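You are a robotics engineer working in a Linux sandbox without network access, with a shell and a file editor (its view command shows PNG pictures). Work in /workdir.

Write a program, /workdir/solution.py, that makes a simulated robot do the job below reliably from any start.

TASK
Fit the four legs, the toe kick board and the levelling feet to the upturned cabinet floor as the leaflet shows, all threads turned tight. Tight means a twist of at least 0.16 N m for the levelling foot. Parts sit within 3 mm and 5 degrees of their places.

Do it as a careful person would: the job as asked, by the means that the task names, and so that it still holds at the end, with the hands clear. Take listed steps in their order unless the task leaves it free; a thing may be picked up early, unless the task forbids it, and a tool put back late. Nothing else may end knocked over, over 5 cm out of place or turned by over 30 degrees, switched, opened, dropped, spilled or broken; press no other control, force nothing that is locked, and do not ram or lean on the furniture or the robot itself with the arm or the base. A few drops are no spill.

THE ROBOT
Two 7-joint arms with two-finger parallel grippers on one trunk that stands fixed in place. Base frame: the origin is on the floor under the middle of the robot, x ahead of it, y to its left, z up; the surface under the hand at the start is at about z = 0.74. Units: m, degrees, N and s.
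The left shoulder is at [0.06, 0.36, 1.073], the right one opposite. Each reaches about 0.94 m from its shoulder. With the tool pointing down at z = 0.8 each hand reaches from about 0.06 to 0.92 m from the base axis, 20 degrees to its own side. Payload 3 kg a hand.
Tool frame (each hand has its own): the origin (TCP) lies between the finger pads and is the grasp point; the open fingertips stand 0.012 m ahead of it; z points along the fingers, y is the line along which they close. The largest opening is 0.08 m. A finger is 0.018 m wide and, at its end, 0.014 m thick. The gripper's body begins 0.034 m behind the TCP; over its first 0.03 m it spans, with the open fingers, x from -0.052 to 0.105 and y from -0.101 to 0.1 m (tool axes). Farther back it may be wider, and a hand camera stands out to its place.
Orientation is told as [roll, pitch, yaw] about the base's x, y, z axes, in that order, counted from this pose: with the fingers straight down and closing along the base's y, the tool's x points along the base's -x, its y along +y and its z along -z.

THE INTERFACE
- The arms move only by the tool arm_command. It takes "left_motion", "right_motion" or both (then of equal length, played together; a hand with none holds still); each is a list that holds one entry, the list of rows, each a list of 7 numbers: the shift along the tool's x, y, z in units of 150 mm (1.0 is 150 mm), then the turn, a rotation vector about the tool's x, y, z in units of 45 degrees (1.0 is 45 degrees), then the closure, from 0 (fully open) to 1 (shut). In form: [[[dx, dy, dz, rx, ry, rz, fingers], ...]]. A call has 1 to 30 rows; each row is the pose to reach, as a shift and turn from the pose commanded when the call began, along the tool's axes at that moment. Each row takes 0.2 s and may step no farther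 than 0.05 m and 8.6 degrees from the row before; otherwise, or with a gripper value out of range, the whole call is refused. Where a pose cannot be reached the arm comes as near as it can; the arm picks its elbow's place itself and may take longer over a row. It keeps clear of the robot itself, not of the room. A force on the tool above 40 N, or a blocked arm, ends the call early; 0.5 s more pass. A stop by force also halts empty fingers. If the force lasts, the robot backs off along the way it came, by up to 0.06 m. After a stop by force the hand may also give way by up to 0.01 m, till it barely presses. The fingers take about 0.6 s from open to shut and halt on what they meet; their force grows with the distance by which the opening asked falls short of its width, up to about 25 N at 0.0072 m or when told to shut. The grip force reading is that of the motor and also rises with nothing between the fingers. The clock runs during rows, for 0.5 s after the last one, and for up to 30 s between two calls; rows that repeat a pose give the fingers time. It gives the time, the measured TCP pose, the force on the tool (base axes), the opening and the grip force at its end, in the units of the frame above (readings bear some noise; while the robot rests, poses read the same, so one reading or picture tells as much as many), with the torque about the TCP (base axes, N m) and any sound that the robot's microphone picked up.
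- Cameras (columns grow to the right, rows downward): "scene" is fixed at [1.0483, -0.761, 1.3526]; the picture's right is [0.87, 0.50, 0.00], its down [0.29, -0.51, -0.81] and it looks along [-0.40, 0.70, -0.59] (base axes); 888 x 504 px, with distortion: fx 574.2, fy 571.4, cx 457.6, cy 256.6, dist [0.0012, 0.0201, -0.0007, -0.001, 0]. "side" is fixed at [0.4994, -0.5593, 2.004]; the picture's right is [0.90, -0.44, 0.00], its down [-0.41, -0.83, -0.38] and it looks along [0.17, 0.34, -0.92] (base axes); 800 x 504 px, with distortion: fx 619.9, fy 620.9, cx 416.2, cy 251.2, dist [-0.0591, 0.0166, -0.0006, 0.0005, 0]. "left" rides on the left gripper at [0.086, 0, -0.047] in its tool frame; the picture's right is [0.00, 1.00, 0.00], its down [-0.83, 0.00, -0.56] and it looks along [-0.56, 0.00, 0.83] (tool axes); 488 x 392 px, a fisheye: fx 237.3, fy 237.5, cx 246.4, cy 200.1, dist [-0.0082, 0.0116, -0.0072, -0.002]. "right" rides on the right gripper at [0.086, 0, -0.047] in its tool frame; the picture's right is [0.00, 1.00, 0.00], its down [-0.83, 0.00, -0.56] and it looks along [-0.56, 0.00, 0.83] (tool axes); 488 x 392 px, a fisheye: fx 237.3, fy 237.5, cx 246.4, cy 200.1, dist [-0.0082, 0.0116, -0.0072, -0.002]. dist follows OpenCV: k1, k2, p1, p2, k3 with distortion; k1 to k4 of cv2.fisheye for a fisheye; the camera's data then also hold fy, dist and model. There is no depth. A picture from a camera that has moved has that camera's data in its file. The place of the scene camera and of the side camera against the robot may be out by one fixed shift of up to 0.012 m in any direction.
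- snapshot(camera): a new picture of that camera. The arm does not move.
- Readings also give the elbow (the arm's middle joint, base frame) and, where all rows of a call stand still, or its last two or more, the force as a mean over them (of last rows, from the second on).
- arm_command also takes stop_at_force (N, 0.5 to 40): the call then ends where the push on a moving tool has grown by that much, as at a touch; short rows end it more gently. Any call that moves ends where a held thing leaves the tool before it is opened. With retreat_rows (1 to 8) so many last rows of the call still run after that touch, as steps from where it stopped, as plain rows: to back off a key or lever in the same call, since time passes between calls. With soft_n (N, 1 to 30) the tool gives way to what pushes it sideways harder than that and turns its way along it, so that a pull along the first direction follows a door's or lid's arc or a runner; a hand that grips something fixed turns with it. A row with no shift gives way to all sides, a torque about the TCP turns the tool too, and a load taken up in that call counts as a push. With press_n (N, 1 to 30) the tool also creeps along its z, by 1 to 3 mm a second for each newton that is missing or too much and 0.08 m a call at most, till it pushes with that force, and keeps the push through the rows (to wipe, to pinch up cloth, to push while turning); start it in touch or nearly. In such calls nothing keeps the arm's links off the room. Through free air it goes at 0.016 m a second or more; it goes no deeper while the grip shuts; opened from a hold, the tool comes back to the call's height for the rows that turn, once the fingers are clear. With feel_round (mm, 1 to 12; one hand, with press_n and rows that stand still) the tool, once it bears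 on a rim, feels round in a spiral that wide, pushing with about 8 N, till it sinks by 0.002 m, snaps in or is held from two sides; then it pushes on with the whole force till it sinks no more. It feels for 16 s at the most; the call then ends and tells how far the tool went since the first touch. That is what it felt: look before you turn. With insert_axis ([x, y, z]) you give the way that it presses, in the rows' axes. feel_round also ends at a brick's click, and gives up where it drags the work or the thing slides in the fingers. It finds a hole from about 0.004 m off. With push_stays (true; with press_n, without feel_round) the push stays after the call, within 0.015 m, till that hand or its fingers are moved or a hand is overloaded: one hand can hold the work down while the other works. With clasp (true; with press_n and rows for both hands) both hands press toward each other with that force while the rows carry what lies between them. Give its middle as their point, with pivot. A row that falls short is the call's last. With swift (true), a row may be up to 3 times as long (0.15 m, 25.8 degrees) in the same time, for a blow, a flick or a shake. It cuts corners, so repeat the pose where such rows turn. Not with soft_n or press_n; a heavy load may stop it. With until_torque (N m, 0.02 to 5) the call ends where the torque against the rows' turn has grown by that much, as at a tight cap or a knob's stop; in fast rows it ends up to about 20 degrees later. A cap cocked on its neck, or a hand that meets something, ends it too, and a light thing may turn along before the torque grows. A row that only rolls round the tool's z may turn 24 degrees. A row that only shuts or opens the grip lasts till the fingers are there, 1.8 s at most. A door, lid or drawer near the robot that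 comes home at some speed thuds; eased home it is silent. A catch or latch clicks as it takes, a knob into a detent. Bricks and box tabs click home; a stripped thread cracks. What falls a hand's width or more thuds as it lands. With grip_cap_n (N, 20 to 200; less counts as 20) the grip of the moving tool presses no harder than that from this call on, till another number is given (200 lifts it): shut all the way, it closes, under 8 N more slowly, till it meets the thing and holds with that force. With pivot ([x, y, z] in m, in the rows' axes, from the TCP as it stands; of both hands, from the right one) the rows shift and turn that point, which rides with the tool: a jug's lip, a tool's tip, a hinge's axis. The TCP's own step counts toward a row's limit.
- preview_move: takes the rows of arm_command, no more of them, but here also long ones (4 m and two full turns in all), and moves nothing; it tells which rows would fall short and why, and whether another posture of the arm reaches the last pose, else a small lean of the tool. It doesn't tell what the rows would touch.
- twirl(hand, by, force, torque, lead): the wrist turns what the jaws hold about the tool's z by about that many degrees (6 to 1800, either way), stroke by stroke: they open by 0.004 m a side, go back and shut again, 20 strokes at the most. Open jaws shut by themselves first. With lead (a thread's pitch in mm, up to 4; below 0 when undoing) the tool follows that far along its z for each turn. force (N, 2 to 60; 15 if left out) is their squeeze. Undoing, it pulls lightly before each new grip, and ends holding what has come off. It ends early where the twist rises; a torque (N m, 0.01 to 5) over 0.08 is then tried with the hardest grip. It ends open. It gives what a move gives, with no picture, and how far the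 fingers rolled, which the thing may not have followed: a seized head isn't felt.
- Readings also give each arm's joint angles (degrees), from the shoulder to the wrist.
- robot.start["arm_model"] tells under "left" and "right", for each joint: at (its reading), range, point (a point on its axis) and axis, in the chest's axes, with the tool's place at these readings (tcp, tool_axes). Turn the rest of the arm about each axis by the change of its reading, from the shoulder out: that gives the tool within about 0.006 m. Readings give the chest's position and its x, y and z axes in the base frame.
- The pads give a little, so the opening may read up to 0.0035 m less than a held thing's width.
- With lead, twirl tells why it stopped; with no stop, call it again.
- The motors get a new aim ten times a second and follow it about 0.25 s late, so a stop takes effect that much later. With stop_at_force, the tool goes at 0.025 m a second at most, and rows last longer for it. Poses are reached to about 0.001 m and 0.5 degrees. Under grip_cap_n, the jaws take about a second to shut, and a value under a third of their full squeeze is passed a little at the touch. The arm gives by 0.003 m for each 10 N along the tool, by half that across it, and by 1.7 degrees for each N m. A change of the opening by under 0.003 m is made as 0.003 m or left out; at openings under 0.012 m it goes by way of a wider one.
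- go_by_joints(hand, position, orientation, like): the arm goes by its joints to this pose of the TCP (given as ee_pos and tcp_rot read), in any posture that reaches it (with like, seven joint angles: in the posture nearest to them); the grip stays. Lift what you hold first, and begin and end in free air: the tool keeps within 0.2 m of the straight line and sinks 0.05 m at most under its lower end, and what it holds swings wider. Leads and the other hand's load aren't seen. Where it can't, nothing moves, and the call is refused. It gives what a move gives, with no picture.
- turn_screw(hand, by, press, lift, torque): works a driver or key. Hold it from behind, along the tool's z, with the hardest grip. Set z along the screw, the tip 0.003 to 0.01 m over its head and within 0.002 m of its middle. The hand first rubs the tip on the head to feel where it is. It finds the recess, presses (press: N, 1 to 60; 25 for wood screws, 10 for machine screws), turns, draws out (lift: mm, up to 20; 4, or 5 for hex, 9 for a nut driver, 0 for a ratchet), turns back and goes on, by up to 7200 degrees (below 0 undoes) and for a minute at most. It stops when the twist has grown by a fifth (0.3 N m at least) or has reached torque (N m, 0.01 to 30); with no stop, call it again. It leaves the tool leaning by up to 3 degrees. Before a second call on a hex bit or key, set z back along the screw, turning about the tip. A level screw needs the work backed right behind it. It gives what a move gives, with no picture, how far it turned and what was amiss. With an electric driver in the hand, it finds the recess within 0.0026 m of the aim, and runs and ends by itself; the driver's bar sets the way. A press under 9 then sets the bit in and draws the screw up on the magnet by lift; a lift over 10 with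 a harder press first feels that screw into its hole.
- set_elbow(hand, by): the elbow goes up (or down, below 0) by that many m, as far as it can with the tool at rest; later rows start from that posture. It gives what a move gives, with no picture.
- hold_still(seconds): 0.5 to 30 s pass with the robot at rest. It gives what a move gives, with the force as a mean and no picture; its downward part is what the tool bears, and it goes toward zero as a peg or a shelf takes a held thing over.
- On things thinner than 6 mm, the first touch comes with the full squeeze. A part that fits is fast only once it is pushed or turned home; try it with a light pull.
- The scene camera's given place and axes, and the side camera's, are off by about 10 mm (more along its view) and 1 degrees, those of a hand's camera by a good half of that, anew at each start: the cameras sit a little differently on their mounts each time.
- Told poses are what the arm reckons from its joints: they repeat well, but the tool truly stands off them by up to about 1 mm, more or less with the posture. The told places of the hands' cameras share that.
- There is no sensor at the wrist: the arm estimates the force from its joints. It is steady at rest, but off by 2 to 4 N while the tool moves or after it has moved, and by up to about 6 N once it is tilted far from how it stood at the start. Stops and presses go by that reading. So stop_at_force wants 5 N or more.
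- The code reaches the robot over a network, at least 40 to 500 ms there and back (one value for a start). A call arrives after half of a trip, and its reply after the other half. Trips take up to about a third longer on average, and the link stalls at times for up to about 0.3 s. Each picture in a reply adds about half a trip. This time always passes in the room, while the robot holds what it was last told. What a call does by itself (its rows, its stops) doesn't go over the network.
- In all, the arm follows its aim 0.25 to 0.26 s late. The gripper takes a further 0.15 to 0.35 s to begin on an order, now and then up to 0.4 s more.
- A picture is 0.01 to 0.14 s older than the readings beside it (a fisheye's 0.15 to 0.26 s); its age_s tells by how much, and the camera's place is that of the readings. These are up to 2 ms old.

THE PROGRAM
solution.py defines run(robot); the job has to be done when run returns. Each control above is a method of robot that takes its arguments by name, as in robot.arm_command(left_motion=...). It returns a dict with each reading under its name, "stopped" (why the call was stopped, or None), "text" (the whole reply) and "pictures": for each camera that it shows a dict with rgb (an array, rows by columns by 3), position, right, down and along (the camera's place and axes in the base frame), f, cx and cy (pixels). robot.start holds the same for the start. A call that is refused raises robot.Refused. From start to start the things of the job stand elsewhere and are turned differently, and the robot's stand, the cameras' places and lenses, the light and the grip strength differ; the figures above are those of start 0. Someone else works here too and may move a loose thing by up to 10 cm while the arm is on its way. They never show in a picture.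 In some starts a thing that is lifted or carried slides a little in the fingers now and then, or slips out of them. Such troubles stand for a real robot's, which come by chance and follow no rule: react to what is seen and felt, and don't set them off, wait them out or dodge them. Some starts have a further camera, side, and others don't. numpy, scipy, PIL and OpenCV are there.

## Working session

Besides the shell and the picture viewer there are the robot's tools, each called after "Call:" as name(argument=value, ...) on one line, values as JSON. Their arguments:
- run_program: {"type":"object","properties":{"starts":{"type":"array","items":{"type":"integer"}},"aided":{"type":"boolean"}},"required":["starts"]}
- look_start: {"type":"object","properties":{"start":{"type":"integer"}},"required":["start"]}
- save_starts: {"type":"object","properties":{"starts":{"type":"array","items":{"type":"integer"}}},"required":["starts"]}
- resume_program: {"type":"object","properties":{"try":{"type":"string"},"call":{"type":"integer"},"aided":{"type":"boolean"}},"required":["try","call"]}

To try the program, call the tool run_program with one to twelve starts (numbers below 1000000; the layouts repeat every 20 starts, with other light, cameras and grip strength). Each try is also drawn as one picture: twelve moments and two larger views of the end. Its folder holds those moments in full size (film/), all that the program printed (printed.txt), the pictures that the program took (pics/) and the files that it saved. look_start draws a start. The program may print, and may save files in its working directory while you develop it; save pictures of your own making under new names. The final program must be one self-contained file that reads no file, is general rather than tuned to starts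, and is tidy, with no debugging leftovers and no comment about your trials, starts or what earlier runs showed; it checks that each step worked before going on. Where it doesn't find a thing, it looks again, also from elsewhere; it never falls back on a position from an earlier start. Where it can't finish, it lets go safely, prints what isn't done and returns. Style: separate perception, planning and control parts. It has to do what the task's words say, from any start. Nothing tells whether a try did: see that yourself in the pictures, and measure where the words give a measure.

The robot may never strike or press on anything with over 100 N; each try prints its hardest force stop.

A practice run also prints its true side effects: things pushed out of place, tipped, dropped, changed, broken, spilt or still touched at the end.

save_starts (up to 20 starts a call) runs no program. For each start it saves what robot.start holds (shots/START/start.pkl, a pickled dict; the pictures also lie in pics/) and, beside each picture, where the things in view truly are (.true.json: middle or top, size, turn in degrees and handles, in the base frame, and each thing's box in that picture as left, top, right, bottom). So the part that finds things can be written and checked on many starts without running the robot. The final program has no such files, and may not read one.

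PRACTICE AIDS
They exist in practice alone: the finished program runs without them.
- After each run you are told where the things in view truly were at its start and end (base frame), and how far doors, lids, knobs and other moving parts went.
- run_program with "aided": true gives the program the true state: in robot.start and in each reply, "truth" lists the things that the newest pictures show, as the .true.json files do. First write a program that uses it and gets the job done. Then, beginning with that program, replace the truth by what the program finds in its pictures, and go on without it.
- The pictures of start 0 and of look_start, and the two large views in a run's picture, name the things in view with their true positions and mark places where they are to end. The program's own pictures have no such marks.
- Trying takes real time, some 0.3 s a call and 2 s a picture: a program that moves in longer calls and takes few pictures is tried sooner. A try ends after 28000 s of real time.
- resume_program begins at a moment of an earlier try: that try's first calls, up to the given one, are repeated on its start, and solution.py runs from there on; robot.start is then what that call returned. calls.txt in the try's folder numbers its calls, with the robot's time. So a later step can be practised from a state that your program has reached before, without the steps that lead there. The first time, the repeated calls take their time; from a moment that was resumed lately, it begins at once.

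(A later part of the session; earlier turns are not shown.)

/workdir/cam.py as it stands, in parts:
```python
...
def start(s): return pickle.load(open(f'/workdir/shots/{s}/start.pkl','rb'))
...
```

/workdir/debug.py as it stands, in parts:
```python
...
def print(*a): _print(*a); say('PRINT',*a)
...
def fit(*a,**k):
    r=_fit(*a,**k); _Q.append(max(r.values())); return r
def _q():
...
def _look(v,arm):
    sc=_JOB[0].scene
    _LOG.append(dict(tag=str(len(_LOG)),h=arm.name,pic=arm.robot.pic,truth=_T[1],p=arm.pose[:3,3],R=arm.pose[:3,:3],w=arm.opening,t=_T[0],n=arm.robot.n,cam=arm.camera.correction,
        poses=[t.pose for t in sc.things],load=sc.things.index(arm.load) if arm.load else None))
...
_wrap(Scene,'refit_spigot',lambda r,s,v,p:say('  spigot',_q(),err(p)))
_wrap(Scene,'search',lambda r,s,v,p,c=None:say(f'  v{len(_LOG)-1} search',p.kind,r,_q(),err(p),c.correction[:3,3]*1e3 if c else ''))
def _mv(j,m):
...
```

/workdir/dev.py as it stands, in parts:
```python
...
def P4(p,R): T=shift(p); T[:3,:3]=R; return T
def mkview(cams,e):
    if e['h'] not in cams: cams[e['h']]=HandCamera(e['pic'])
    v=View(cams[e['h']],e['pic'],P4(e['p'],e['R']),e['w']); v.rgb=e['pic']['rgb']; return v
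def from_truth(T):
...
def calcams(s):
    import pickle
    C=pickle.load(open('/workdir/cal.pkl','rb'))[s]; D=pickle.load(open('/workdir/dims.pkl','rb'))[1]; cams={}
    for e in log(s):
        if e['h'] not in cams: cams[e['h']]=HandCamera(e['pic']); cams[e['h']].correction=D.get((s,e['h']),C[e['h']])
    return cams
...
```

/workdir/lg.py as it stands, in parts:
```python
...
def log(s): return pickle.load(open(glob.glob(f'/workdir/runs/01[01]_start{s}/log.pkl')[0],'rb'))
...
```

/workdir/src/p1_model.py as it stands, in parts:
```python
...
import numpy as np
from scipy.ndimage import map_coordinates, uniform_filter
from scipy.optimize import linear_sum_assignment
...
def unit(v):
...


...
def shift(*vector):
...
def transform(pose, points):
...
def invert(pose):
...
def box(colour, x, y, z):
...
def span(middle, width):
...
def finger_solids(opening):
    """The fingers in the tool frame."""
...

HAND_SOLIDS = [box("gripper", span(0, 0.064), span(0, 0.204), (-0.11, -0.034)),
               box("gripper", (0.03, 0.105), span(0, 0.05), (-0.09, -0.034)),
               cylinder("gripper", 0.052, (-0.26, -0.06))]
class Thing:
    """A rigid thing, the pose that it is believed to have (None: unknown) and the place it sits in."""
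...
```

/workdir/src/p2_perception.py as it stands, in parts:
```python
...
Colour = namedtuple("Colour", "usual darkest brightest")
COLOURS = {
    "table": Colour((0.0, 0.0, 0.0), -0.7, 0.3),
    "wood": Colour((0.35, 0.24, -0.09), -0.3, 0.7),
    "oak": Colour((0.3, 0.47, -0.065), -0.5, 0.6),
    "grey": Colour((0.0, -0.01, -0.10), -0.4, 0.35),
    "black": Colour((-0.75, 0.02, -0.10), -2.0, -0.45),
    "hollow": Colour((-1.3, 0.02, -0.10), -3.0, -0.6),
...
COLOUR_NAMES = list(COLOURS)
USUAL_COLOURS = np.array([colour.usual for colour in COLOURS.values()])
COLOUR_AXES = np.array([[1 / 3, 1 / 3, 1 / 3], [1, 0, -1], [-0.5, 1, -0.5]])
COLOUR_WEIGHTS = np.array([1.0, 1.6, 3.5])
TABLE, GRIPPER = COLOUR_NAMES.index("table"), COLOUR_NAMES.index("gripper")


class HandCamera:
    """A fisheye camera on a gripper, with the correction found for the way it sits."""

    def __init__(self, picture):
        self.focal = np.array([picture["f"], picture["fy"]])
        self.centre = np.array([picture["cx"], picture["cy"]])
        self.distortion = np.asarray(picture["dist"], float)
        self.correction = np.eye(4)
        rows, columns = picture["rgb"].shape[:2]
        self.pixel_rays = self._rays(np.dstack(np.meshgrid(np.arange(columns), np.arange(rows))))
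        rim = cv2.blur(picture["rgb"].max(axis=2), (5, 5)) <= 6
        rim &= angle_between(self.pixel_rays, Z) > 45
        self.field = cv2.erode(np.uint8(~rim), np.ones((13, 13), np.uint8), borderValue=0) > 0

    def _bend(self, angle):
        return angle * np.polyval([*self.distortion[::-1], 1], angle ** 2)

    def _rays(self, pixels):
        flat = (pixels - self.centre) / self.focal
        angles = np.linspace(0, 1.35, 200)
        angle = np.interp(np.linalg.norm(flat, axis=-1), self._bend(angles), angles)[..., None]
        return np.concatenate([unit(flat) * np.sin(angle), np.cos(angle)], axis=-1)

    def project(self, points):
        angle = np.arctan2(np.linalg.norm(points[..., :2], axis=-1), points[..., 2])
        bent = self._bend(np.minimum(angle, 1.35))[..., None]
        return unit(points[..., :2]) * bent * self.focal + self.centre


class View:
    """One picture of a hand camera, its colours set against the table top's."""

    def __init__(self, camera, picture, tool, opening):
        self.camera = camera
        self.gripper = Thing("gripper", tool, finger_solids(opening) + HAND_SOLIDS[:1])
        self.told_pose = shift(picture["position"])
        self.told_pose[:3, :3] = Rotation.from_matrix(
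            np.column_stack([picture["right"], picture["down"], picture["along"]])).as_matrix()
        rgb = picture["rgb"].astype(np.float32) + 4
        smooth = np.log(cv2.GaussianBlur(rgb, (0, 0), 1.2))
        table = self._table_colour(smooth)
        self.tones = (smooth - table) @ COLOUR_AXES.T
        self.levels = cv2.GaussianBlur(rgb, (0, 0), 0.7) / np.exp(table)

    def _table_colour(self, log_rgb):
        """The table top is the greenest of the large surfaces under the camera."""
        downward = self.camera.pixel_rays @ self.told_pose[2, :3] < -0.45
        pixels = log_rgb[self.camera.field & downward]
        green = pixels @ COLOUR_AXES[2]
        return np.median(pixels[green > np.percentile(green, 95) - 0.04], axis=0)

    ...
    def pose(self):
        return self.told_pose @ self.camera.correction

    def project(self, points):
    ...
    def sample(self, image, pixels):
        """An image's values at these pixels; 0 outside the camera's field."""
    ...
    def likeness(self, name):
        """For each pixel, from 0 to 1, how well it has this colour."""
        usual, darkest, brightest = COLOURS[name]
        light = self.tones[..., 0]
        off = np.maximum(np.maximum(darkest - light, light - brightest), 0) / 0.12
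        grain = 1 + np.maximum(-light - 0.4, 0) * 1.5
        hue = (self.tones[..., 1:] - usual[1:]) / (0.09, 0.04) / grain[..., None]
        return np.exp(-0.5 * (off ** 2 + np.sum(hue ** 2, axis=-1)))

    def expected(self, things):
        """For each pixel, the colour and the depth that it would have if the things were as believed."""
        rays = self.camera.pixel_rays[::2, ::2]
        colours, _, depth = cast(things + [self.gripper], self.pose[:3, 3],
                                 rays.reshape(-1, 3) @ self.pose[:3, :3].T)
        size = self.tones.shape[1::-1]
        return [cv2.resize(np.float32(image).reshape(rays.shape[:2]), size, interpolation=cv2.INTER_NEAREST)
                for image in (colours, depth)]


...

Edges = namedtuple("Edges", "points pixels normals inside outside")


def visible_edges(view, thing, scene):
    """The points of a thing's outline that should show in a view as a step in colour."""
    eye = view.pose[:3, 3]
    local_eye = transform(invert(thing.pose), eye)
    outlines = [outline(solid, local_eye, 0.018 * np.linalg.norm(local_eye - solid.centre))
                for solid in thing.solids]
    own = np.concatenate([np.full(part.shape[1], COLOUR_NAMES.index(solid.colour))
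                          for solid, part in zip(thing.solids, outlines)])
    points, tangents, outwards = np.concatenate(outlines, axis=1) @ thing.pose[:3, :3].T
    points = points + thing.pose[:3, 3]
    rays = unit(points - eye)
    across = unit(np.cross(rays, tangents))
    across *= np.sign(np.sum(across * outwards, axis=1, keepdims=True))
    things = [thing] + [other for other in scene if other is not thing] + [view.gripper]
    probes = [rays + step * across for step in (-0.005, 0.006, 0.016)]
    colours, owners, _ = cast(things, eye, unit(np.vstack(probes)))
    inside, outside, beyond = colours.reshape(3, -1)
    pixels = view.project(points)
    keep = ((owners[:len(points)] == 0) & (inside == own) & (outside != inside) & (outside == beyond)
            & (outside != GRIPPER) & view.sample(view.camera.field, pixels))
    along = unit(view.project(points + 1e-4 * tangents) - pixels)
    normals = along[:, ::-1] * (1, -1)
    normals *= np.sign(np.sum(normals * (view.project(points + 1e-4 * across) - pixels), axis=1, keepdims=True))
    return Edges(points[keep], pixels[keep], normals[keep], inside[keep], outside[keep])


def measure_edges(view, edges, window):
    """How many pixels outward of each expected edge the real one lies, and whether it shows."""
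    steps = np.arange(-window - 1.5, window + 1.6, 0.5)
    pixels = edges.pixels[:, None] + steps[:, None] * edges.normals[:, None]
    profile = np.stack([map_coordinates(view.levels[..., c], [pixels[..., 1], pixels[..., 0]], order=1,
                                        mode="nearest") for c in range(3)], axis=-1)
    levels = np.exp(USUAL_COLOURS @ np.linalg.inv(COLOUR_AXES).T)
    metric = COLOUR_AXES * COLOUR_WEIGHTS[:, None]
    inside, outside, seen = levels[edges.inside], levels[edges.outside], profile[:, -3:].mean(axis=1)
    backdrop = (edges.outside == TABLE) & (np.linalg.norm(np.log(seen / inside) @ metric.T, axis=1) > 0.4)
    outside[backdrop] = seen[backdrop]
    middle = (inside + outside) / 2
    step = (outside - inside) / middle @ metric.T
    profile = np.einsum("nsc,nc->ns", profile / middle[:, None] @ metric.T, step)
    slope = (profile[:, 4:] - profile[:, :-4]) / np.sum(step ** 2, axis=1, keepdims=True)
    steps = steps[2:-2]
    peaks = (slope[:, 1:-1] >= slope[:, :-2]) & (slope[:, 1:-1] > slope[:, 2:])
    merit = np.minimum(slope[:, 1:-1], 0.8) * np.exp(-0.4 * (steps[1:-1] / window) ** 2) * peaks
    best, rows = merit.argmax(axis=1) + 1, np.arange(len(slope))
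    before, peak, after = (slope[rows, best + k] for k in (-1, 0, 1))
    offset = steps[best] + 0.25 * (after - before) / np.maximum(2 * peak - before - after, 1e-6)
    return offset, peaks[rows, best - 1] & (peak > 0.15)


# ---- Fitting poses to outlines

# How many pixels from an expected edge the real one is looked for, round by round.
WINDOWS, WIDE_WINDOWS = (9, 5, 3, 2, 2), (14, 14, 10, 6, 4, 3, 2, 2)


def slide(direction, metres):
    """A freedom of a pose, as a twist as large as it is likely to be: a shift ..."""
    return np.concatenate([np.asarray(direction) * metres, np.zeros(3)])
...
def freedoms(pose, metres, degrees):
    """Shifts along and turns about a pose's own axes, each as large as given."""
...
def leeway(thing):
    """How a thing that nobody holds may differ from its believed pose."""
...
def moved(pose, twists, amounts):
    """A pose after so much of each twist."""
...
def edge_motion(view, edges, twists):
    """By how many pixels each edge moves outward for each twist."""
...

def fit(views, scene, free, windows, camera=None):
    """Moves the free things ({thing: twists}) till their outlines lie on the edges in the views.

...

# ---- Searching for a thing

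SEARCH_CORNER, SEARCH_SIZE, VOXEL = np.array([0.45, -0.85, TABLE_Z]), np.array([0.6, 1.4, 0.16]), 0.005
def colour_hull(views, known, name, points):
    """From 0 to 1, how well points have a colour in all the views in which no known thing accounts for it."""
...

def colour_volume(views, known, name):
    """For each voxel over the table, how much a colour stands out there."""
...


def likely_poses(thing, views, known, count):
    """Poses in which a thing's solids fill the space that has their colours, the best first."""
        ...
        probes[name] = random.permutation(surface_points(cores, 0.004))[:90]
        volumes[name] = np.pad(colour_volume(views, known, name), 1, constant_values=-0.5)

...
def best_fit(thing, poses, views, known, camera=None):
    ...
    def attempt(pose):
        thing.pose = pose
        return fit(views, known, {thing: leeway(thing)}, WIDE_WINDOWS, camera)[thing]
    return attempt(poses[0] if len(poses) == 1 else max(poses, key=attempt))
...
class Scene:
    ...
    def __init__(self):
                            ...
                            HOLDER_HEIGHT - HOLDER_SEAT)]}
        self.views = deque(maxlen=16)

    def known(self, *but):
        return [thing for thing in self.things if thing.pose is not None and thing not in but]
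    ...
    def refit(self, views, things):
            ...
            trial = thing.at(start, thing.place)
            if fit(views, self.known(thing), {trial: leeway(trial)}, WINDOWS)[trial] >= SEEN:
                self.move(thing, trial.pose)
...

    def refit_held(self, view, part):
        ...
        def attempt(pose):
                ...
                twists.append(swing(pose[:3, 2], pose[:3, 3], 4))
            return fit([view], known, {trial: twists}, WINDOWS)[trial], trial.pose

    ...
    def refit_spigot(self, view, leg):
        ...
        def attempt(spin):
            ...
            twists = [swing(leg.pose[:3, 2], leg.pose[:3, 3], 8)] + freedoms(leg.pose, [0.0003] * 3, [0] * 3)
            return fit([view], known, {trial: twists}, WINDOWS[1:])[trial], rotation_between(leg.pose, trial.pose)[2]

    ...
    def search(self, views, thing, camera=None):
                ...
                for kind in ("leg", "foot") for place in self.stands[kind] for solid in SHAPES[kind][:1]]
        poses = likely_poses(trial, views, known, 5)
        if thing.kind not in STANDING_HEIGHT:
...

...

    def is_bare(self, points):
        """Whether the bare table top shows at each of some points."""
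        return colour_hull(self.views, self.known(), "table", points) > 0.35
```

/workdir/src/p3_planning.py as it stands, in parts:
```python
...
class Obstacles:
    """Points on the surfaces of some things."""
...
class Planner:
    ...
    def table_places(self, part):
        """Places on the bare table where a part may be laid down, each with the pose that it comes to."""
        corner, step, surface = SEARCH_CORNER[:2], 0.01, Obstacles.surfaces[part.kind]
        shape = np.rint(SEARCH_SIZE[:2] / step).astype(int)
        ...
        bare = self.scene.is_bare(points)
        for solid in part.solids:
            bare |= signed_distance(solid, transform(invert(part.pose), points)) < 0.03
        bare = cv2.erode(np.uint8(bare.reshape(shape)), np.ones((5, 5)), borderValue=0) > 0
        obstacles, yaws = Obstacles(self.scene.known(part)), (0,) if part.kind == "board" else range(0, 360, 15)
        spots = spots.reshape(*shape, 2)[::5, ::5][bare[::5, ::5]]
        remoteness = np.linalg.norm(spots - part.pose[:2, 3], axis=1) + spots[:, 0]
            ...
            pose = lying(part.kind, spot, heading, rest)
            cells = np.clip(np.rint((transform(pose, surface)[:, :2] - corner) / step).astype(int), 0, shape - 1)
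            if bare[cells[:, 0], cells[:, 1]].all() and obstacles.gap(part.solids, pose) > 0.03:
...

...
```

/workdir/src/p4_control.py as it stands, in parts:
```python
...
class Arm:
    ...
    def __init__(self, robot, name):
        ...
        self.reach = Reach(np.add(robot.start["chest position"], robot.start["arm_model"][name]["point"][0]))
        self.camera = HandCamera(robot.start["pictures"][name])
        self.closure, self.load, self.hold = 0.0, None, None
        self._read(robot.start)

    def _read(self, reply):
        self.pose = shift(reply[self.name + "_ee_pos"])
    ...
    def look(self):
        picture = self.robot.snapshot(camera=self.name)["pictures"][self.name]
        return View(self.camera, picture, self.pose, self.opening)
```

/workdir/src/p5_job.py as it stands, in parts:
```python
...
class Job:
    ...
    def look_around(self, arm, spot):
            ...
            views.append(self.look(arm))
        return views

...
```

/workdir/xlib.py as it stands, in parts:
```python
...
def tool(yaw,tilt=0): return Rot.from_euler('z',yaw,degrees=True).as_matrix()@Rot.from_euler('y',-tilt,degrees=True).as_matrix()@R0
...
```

View /workdir/pics/m.png

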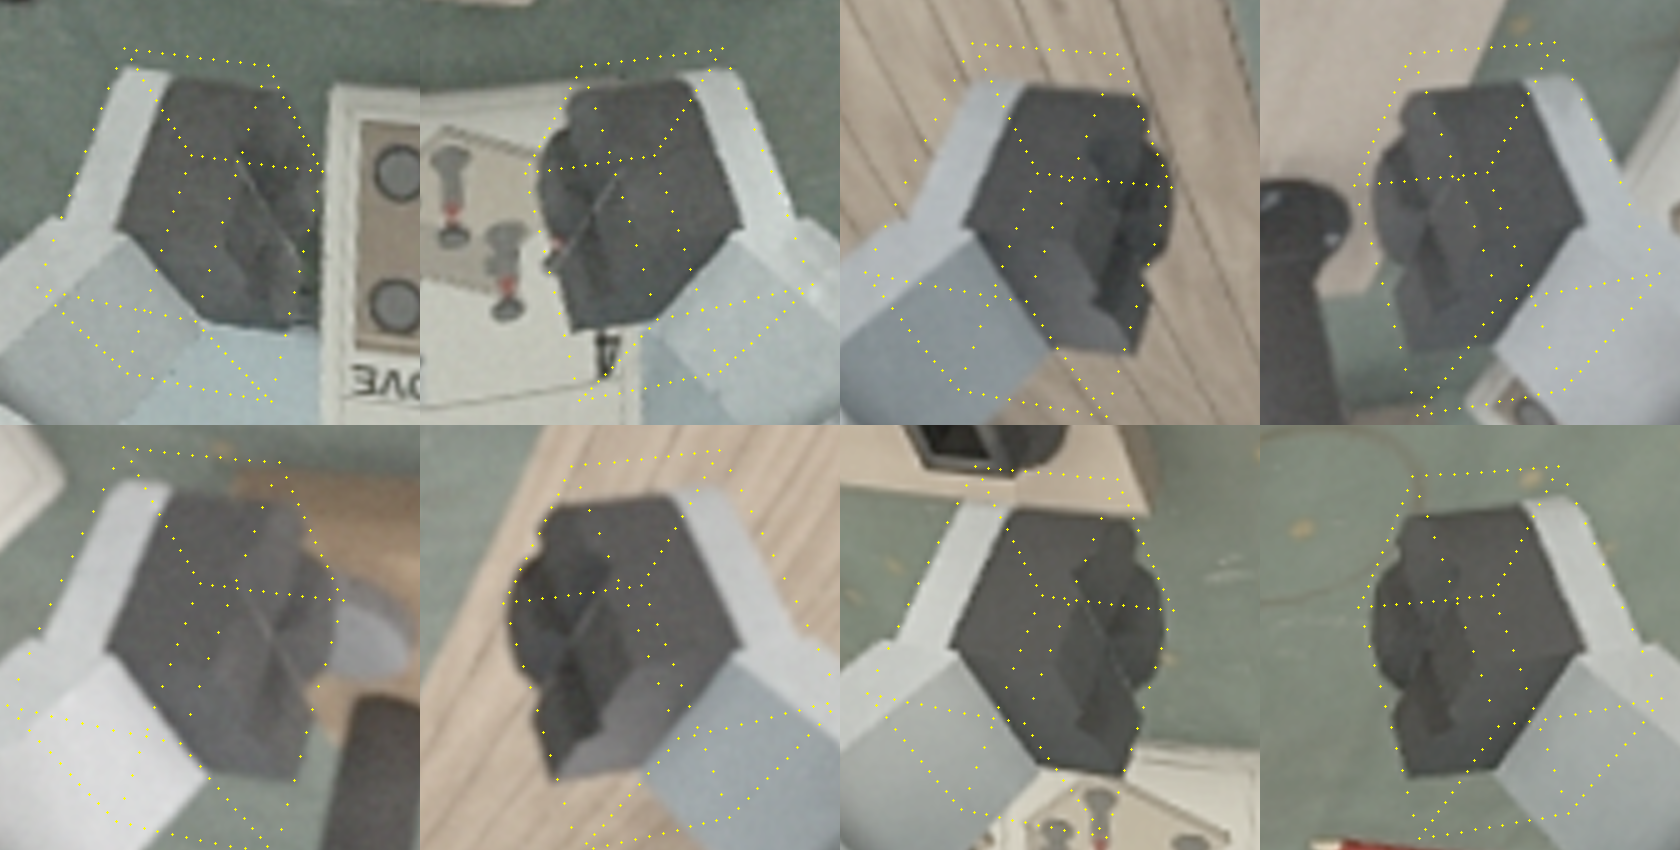

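```bash
cd /workdir && python - <<'E'
p='/workdir/src/p2_perception.py'; s=open(p).read()
def rep(a,b,new):
    global s
    i=s.index(a); j=s.index(b,i); s=s[:i]+new+s[j:]
s=s.replace('"black": Colour((-0.75, 0.02, -0.10), -2.0, -0.45)','"black": Colour((-0.75, 0.02, -0.10), -2.0, -0.2)')
s=s.replace('''TABLE, GRIPPER = COLOUR_NAMES.index("table"), COLOUR_NAMES.index("gripper")
''','''USUAL_LEVELS = np.exp(USUAL_COLOURS @ np.linalg.inv(COLOUR_AXES).T)
BRIGHTNESS_RANGES = np.array([colour[1:] for colour in COLOURS.values()])
TABLE, BLACK, GRIPPER = map(COLOUR_NAMES.index, ("table", "black", "gripper"))


def told_pose(picture):
    pose = shift(picture["position"])
    pose[:3, :3] = Rotation.from_matrix(
        np.column_stack([picture["right"], picture["down"], picture["along"]])).as_matrix()
    return pose
''')
rep('class HandCamera','        rows, columns = picture','''class HandCamera:
    """A fisheye camera on a gripper.  Its pose is how it is found to sit against its told mount."""

    def __init__(self, picture, tool):
        self.focal = np.array([picture["f"], picture["fy"]])
        self.centre = np.array([picture["cx"], picture["cy"]])
        self.distortion = np.asarray(picture["dist"], float)
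        self.mount, self.pose = invert(tool) @ told_pose(picture), np.eye(4)
''')
rep('    def __init__(self, camera, picture, tool, opening):','        rgb = picture','''    def __init__(self, camera, picture, opening):
        self.camera, self.opening = camera, opening
        self.told_tool = told_pose(picture) @ invert(camera.mount)
        self.gripper = Thing("gripper", self.told_tool, finger_solids(opening) + HAND_SOLIDS[:2])
''')
s=s.replace("self.camera.pixel_rays @ self.told_pose[2, :3]","self.camera.pixel_rays @ self.pose[2, :3]")
s=s.replace("return self.told_pose @ self.camera.correction","return self.gripper.pose @ self.camera.mount @ self.camera.pose")
s=s.replace("self.levels = cv2.GaussianBlur(rgb, (0, 0), 0.7) / np.exp(table)","self.levels = cv2.GaussianBlur(rgb, (0, 0), 0.6) / np.exp(table)")
s=s.replace("self.tones = (smooth - table) @ COLOUR_AXES.T","self.tones = np.float32((smooth - table) @ COLOUR_AXES.T)")
rep('        grain = 1 +','    def expected','''        grain = 1 + np.maximum(-light - 0.4, 0)
        hue, table_hue = (np.sum(((self.tones[..., 1:] - centre) / (0.09, 0.04)) ** 2, axis=-1) / grain ** 2
                          for centre in (usual[1:], 0))
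        return np.exp(-0.5 * (off ** 2 + hue + 2 * np.maximum(hue - table_hue, 0)))

''')
rep('    pixels = view.project(points)\n    keep','# ---- Fitting poses','''    keep = ((owners[:len(points)] == 0) & (inside == own) & (outside != inside) & (outside == beyond)
            & (outside != GRIPPER) & view.sample(view.camera.field, view.project(points)))
    return edges_in_view(view, points[keep], tangents[keep], across[keep], inside[keep], outside[keep])


def pad_edges(view):
    """The borders between the dark pads and the light fingers: marks that ride with the tool."""
    parts = []
    for side, step in itertools.product((-1, 1), np.linspace(-0.0055, 0.0055, 12)):
        border = side * (view.opening / 2 + PAD_BORDER[1])
        parts += [((PAD_BORDER[0], border, step), Z, side * Y), ((step, border, PAD_BORDER[2]), X, side * Y)]
    points, tangents, across = np.array(parts).transpose(1, 0, 2) @ view.gripper.pose[:3, :3].T
    return edges_in_view(view, points + view.gripper.pose[:3, 3], tangents, across,
                         np.full(len(parts), BLACK), np.full(len(parts), GRIPPER))


def edges_in_view(view, points, tangents, across, inside, outside):
    pixels = view.project(points)
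    normals = unit(view.project(points + 1e-4 * tangents) - pixels)[:, ::-1] * (1, -1)
    normals *= np.sign(np.sum(normals * (view.project(points + 1e-4 * across) - pixels), axis=1, keepdims=True))
    return Edges(points, pixels, normals, inside, outside)


def measure_edges(view, edges, window):
    """How many pixels outward of each expected edge the real one lies, and whether it shows."""
    steps = np.arange(-window - 2, window + 2.1, 0.5)
    pixels, along = edges.pixels[:, None] + steps[:, None] * edges.normals[:, None], edges.normals[:, None, ::-1] * (1, -1)
    profile = np.mean([cv2.remap(view.levels, np.float32(pixels + aside * along), None, cv2.INTER_LINEAR,
                                 borderMode=cv2.BORDER_REPLICATE) for aside in (-1.3, 0, 1.3)], axis=0)
    # Against the table, shadows and unknown backdrops make it necessary to go by the colours seen.
    metric = COLOUR_AXES * COLOUR_WEIGHTS[:, None]
    inside, outside, backdrop = USUAL_LEVELS[edges.inside], USUAL_LEVELS[edges.outside], edges.outside == TABLE
    light = np.clip(np.log(profile[:, :3]).mean(axis=(1, 2)), *BRIGHTNESS_RANGES[edges.inside].T)
    inside *= np.exp(backdrop * (light - USUAL_COLOURS[edges.inside, 0]))[:, None]
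    seen = profile[:, -3:].mean(axis=1)
    backdrop &= np.linalg.norm(np.log(seen / inside) @ metric.T, axis=1) > 0.3
    outside[backdrop] = seen[backdrop]
    middle = (inside + outside) / 2
    step = (outside - inside) / middle @ metric.T
    contrast = np.maximum(np.linalg.norm(step, axis=1, keepdims=True), 0.1)
    profile = np.einsum("nsc,nc->ns", profile / middle[:, None] @ metric.T, step / contrast)
    slope, steps = profile[:, 5:] - profile[:, :-5], steps[2:-3] + 0.25
    peaks = (slope[:, 1:-1] >= slope[:, :-2]) & (slope[:, 1:-1] > slope[:, 2:])
    merit = np.minimum(slope[:, 1:-1], 0.8 * contrast) * np.exp(-0.4 * (steps[1:-1] / window) ** 2) * peaks
    best, rows = merit.argmax(axis=1) + 1, np.arange(len(slope))
    before, peak, after = (slope[rows, best + k] for k in (-1, 0, 1))
    offset = steps[best] + 0.25 * (after - before) / np.maximum(2 * peak - before - after, 1e-6)
    return offset, peaks[rows, best - 1] & (peak > 0.2)


''')
s=s.replace('Edges = namedtuple("Edges", "points pixels normals inside outside")','Edges = namedtuple("Edges", "points pixels normals inside outside")\nPAD_BORDER = (0.0088, 0.0100, -0.0068)')
rep('def fit(','# ---- Searching','''def fit(views, scene, thing, twists, windows, camera=None):
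    """Moves a thing by its twists till its outline lies on the edges in the views.

    If a camera is given, the way it sits on its hand is fitted too, and with it how far the tool
    truly stood off its told poses.  Returns the share of the expected edges that were found in place.
    """
    def mount_twists(pose):
        return freedoms(pose, [0.005] * 3, [0.5] * 3)

    free = {thing: twists}
    if camera:
        camera.pose, free[camera] = np.eye(4), mount_twists(np.eye(4))
        for view in views:
            view.gripper.pose, free[view.gripper] = view.told_tool, freedoms(view.told_tool, [0.0005] * 3, [0.02] * 3)
    ends = np.cumsum([0] + [len(twists) for twists in free.values()])
    slots = {mover: slice(*ends[k:k + 2]) for k, mover in enumerate(free)}
    priors, amounts = {mover: mover.pose for mover in free}, np.zeros(ends[-1])
    for window in windows:
        slopes, offsets, hits = [np.zeros((0, len(amounts)))], [np.zeros(0)], []
        for view, on_tool in itertools.product(views, (False, True) if camera and window <= 10 else (False,)):
            edges = pad_edges(view) if on_tool else visible_edges(view, thing, scene)
            if not len(edges.points):
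                continue
            offset, shown = measure_edges(view, edges, window)
            slope = np.zeros((len(offset), len(amounts)))
            if camera:
                slope[:, slots[camera]] = -edge_motion(view, edges, mount_twists(view.pose))
            if not on_tool:
                slope[:, slots[thing]] = edge_motion(view, edges, twists)
                hits.extend(shown & (np.abs(offset) < 1.3))
                if camera:
                    slope[:, slots[view.gripper]] = -edge_motion(view, edges, free[view.gripper])
            slopes.append(slope[shown])
            offsets.append(offset[shown])
        slope, offset, change = np.vstack(slopes), np.concatenate(offsets), np.zeros(len(amounts))
        for scale in np.geomspace(window, 0.3 * window, 5):
            weights = 1 / (1 + ((offset - slope @ change) / scale) ** 2) ** 2 / (0.5 * window) ** 2
            change = np.linalg.solve(slope.T * weights @ slope + np.eye(len(amounts)),
                                     slope.T * weights @ offset - amounts)
        amounts += change
        for mover in free:
            mover.pose = moved(priors[mover], free[mover], amounts[slots[mover]])
    return sum(hits) / (len(hits) + 3)


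''')
s=s.replace("fit(views, known, {thing: leeway(thing)}, WIDE_WINDOWS, camera)[thing]","fit(views, known, thing, leeway(thing), WIDE_WINDOWS, camera)")
s=s.replace("{trial: leeway(trial)}, WINDOWS)[trial]","trial, leeway(trial), WINDOWS)").replace("{trial: twists}, WINDOWS)[trial]","trial, twists, WINDOWS)").replace("{trial: twists}, WINDOWS[1:])[trial]","trial, twists, WINDOWS[1:])")
rep('def colour_volume','def likely_poses','''def table_points(step):
    """A grid of points in the plane of the table top."""
    cells = np.indices(np.rint(SEARCH_SIZE[:2] / step).astype(int)).transpose(1, 2, 0)
    return SEARCH_CORNER + np.dstack([step * (cells + 0.5), np.zeros(cells.shape[:2])])


def colour_volume(views, known, name, area):
    """For each voxel over an area of the table, how much a colour stands out there."""
    heights = np.arange(VOXEL / 2, SEARCH_SIZE[2], VOXEL)
    points = table_points(VOXEL)[area][:, None] + np.outer(heights, Z)
    volume = np.zeros((*area.shape, len(heights)))
    volume[area] = colour_hull(views, known, name, points.reshape(-1, 3)).reshape(points.shape[:2])
    return (volume - 0.6 * uniform_filter(volume, (11, 11, 1))) * (1 - 3 * heights)


''')
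s=s.replace("def likely_poses(thing, views, known, count):","def likely_poses(thing, views, known, area, count):").replace("colour_volume(views, known, name), 1","colour_volume(views, known, name, area), 1")
s=s.replace("likely_poses(trial, views, known, 5)","likely_poses(trial, views, known, self.table_area(), 5)")
rep('    def is_bare','        return colour_hull(self.views','''    def is_bare(self, points):
        """Whether the bare table top shows at each of some points."""
''')
s=s.replace('''"table", points) > 0.35''','''"table", points.reshape(-1, 3)).reshape(points.shape[:-1]) > 0.35''')
s+='''
    def table_area(self):
        """Which columns of voxels stand over the table, as far as it has been seen."""
        bare = cv2.erode(np.uint8(self.is_bare(table_points(VOXEL))), np.ones((5, 5)))
        if bare.any():
            self.area = cv2.fillConvexPoly(self.area, cv2.convexHull(cv2.findNonZero(bare | self.area)), 1)
        return cv2.dilate(self.area, np.ones((9, 9))) > 0
'''
s=s.replace("        self.views = deque(maxlen=16)\n","        self.views = deque(maxlen=16)\n        self.area = np.zeros(table_points(VOXEL).shape[:2], np.uint8)\n")
open(p,'w').write(s)

p='/workdir/src/p1_model.py'; s=open(p).read()
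s=s.replace("from scipy.ndimage import map_coordinates, uniform_filter","from scipy.ndimage import uniform_filter")
s=s.replace('''HAND_SOLIDS = [box("gripper", span(0, 0.064), span(0, 0.204), (-0.11, -0.034)),
''','''HAND_SOLIDS = [box("gripper", span(0, 0.04), span(0, 0.204), (-0.06, -0.034)),
               box("gripper", span(0, 0.064), span(0, 0.204), (-0.11, -0.055)),
''')
open(p,'w').write(s)
p='/workdir/src/p3_planning.py'; s=open(p).read()
rep('        corner, step, surface =','        for solid in part.solids','''        step, surface = 0.01, Obstacles.surfaces[part.kind]
        points = table_points(step)
        bare = self.scene.is_bare(points)
''')
s=s.replace("np.uint8(bare.reshape(shape))","np.uint8(bare)").replace("spots = spots.reshape(*shape, 2)[::5, ::5][bare[::5, ::5]]","spots = points[::5, ::5, :2][bare[::5, ::5]]")
s=s.replace("np.clip(np.rint((transform(pose, surface)[:, :2] - corner) / step).astype(int), 0, shape - 1)","np.clip(((transform(pose, surface) - SEARCH_CORNER)[:, :2] / step).astype(int), 0, np.array(bare.shape) - 1)")
open(p,'w').write(s)
p='/workdir/src/p4_control.py'; s=open(p).read()
s=s.replace('''        self.camera = HandCamera(robot.start["pictures"][name])
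''','').replace('''        self._read(robot.start)
''','''        self._read(robot.start)
        self.camera = HandCamera(robot.start["pictures"][name], self.pose)
''')
rep('        picture = self.robot.snapshot','        return View','''        view = View(self.camera, self.robot.snapshot(camera=self.name)["pictures"][self.name], self.opening)
        self.pose = view.told_tool
        if self.load:
            self.load.pose = self.pose @ invert(self.hold)
''')
s=s.replace("        return View(self.camera, picture, self.pose, self.opening)","        return view")
open(p,'w').write(s)
p='/workdir/debug.py'; s=open(p).read()
s=s.replace("_Q.append(max(r.values()))","_Q.append(r)").replace("arm.camera.correction","arm.camera.pose,mount=arm.camera.mount").replace("c.correction[","c.pose[")
open(p,'w').write(s)
p='/workdir/dev.py'; s=open(p).read()
s=s.replace("HandCamera(e['pic'])","HandCamera(e['pic'],P4(e['p'],e['R']))").replace("e['pic'],P4(e['p'],e['R']),e['w'])","e['pic'],e['w'])").replace(".correction",".pose")
open(p,'w').write(s)
E
cat > t5.py <<'E'
from dev import *
import dev
# pad border from the good mounts
D=pickle.load(open('dims.pkl','rb'))[1]
for it in range(2):
  R=[]
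  for s in(1,2,3,5,6,10,18,19):
    cams=calcams(s)
    for h in cams:
        o=[]
        for e in [e for e in log(s) if e['h']==h and e['tag'].endswith('pre')][:3]:
            v=mkview(cams,e); ed=pad_edges(v); off,ok=measure_edges(v,ed,6); T=v.gripper.pose; side=np.repeat([-1,1],24)
            J=np.column_stack([edge_motion(v,ed,[slide(T[:3,1],.001)])[:,0]*side,edge_motion(v,ed,[slide(T[:3,2],.001)])[:,0]*(np.arange(48)%2),edge_motion(v,ed,[slide(T[:3,1],.001)])[:,0]])
            x=np.linalg.lstsq(J[ok],off[ok],rcond=None)[0]; o.append([*x,ok.mean(),np.std((off-J@x)[ok])])
        R.append(np.mean(o,0))
  R=np.array(R); print(R.T); m=R.mean(0); dev.PAD_BORDER=(.0088,dev.PAD_BORDER[1]+m[0]/1e3,dev.PAD_BORDER[2]+m[1]/1e3); print(dev.PAD_BORDER)
E
python t5.py
```

```text
[[-0.81 -0.69 -0.49 -0.86 -0.55 -0.79 -0.8  -0.58 -0.59 -0.8  -0.75 -0.61 -0.32 -0.65 -0.64 -0.92]
 [ 1.3   1.71  1.66  1.14  1.95  1.26  1.5   1.82  1.58  1.1   2.39  1.17  2.07  2.44  1.83  1.17]
 [ 0.58  1.15  0.21  0.17  0.53 -0.12  0.27 -0.41 -0.01  0.76  0.48  0.53  1.06  0.52  0.45 -0.3 ]
 [ 1.    1.    1.    1.    1.    1.    1.    1.    1.    1.    0.81  1.    0.74  1.    1.    1.  ]
 [ 0.13  0.18  0.15  0.17  0.24  0.12  0.13  0.16  0.13  0.13  0.52  0.1   0.14  0.5   0.21  0.13]]
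(0.0088, np.float64(0.00932188696372085), np.float64(-0.005168280834140468))
[[-0.13 -0.01  0.19 -0.18  0.13 -0.11 -0.12  0.1   0.09 -0.12 -0.13  0.06  0.27  0.03  0.04 -0.24]
 [-0.32  0.1   0.05 -0.5   0.33 -0.37 -0.13  0.22 -0.04 -0.53  0.86 -0.46  0.59  0.86  0.23 -0.46]
 [ 0.57  1.13  0.2   0.17  0.52 -0.12  0.26 -0.41 -0.    0.75  0.57  0.52  1.18  0.52  0.45 -0.3 ]
 [ 1.    1.    1.    1.    1.    1.    1.    1.    1.    1.    1.    1.    1.    1.    1.    1.  ]
 [ 0.13  0.18  0.15  0.19  0.22  0.12  0.12  0.17  0.14  0.12  0.74  0.11  0.65  0.5   0.2   0.13]]
(0.0088, np.float64(0.009313713889143422), np.float64(-0.0051415804702981275))
```

```bash
cd /workdir && ls && wc -l src/*.py && cat build.sh debug.py
```

```text
build.sh
cal.pkl
cam.py
col.py
debug.py
dev.py
dims.pkl
dims.py
exp1.py
exp2.py
exp3.py
exp4.py
exp5.py
exp6.py
fit0.py
lg.py
mont.py
out.txt
pics
runs
shots
solution.py
src
start0
surv.py
t1.py
t2.py
t3.py
t4.py
t5.py
xlib.py
z.py
  197 src/p1_model.py
  588 src/p2_perception.py
  305 src/p3_planning.py
  126 src/p4_control.py
  323 src/p5_job.py
 1539 total
#!/bin/bash
# build.sh [final | hookfile]
cd /workdir
cat src/p*.py > solution.py
if [ "$1" != final ]; then if [ -n "$1" ]; then sed "/^#HOOK/r $1" debug.py >> solution.py; else cat debug.py >> solution.py; fi; fi
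python -c "import solution" && rm -rf __pycache__


# ======== development harness (not part of the final file)
import pickle as _pk, time as _time, traceback as _tb
np.set_printoptions(precision=1,suppress=True,linewidth=200)
_LOG=[]; _T=[0,None]; _JOB=[None]; _run=run
_OUT=open('out.txt','w'); _print=print
def say(*a): _print(f'{_T[0]:6.1f}',*a,file=_OUT,flush=True)
def print(*a): _print(*a); say('PRINT',*a)
_CEN={'floor':(0,0,.002),'leg':(0,0,.028),'foot':(0,0,-.0053),'board':(0,-.028,0)}
def err(th):
    if th.pose is None: return 'none'
    c=transform(th.pose,_CEN.get(th.kind,(0,0,0))); T=[t for t in _T[1] or [] if th.kind in t['name']]
    if not T: return f'{c*1e3} y{yaw_of(th.pose):.1f} t{tilt_of(th.pose):.1f}'
    t=min(T,key=lambda t:np.linalg.norm(c-t['centre']))
    return f"{c*1e3} err{(c-t['centre'])*1e3} y{yaw_of(th.pose):.1f}/{t['yaw']:.0f} t{tilt_of(th.pose):.1f}/{t['tilt']}"
class _R:
    def __init__(s,r): s.r=r; s.start=r.start; s.Refused=r.Refused; s.n=0
    def __getattr__(s,n):
        def f(**k):
            r=getattr(s.r,n)(**k); s.n+=1
            if 't' in r: _T[0]=r['t']
            if n=='snapshot': _T[1]=r.get('truth'); s.pic=r['pictures'][k['camera']]
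            ex=[x[:150] for x in r['text'].split('\n') if not x.startswith(('t:','left_','right_','chest','left joints','right joints','every row'))] if n!='snapshot' else []
            opt={a:b for a,b in k.items() if 'motion' not in a and a not in('camera','insert_axis')}
            h='left' if 'left_motion' in k or k.get('hand')=='left' else 'right'
            if ex or opt: say('   ',s.n,n,opt,r.get(h+'_ee_pos'),'F',r.get(h+'_ft_force'),'w',r.get(h+'_gripper_width'),[e.replace('the force on the tool changed by as much as was asked','FORCE')[:120 if 'FORCE' in e or 'as much' not in e else 38] for e in ex])
            return r
        return f
def _wrap(cls,name,after=None,before=None):
    f=getattr(cls,name)
    def g(*a,**k):
        if before: before(*a,**k)
        r=f(*a,**k)
        if after: after(r,*a,**k)
        return r
    setattr(cls,name,g)
_fit=fit; _Q=[]
def fit(*a,**k):
    r=_fit(*a,**k); _Q.append(r); return r
def _q():
    s=f'q{max(_Q,default=-1):.2f}/{len(_Q)}'; _Q.clear(); return s
def _look(v,arm):
    sc=_JOB[0].scene
    _LOG.append(dict(tag=str(len(_LOG)),h=arm.name,pic=arm.robot.pic,truth=_T[1],p=arm.pose[:3,3],R=arm.pose[:3,:3],w=arm.opening,t=_T[0],n=arm.robot.n,cam=arm.camera.pose,mount=arm.camera.mount,
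        poses=[t.pose for t in sc.things],load=sc.things.index(arm.load) if arm.load else None))
_wrap(Arm,'look',_look)
_wrap(Job,'__init__',lambda r,j,*a:_JOB.__setitem__(0,j))
_wrap(Scene,'refit',lambda r,s,v,th:say(f'  v{len(_LOG)-1} refit',th[0].kind,r,_q(),err(th[0])))
_wrap(Scene,'refit_held',lambda r,s,v,p:say(f'  v{len(_LOG)-1} held',p.kind,r,_q(),err(p),'in tool',transform(invert(v.gripper.pose),p.pose[:3,3])*1e3))
_wrap(Scene,'refit_spigot',lambda r,s,v,p:say('  spigot',_q(),err(p)))
_wrap(Scene,'search',lambda r,s,v,p,c=None:say(f'  v{len(_LOG)-1} search',p.kind,r,_q(),err(p),c.pose[:3,3]*1e3 if c else ''))
def _mv(j,m):
    a=m.part.pose@m.grasp.approach; b=m.place.pose(m.yaw)@m.grasp.hold
    say(f'MOVE call {m.arm.robot.n}',m.part.kind,m.arm.name,f'cost {m.cost:.2f}',a[:3,3]*1e3,f'tilt {angle_between(a[:3,2],-Z):.0f} roll {m.arm.reach.roll(a):.0f} ->',b[:3,3]*1e3,f'tilt {angle_between(b[:3,2],-Z):.0f} roll {m.arm.reach.roll(b):.0f}',m.place.base.kind if m.place.base else 'table')
_wrap(Job,'carry',before=_mv); _wrap(Job,'draw_floor',before=_mv)
#HOOK
def run(robot):
    t=_time.process_time()
    try: _run(_R(robot))
    except Exception: say(_tb.format_exc()); raise
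    finally:
        say('END cpu',round(_time.process_time()-t)); _pk.dump(_LOG,open('log.pkl','wb'))
```

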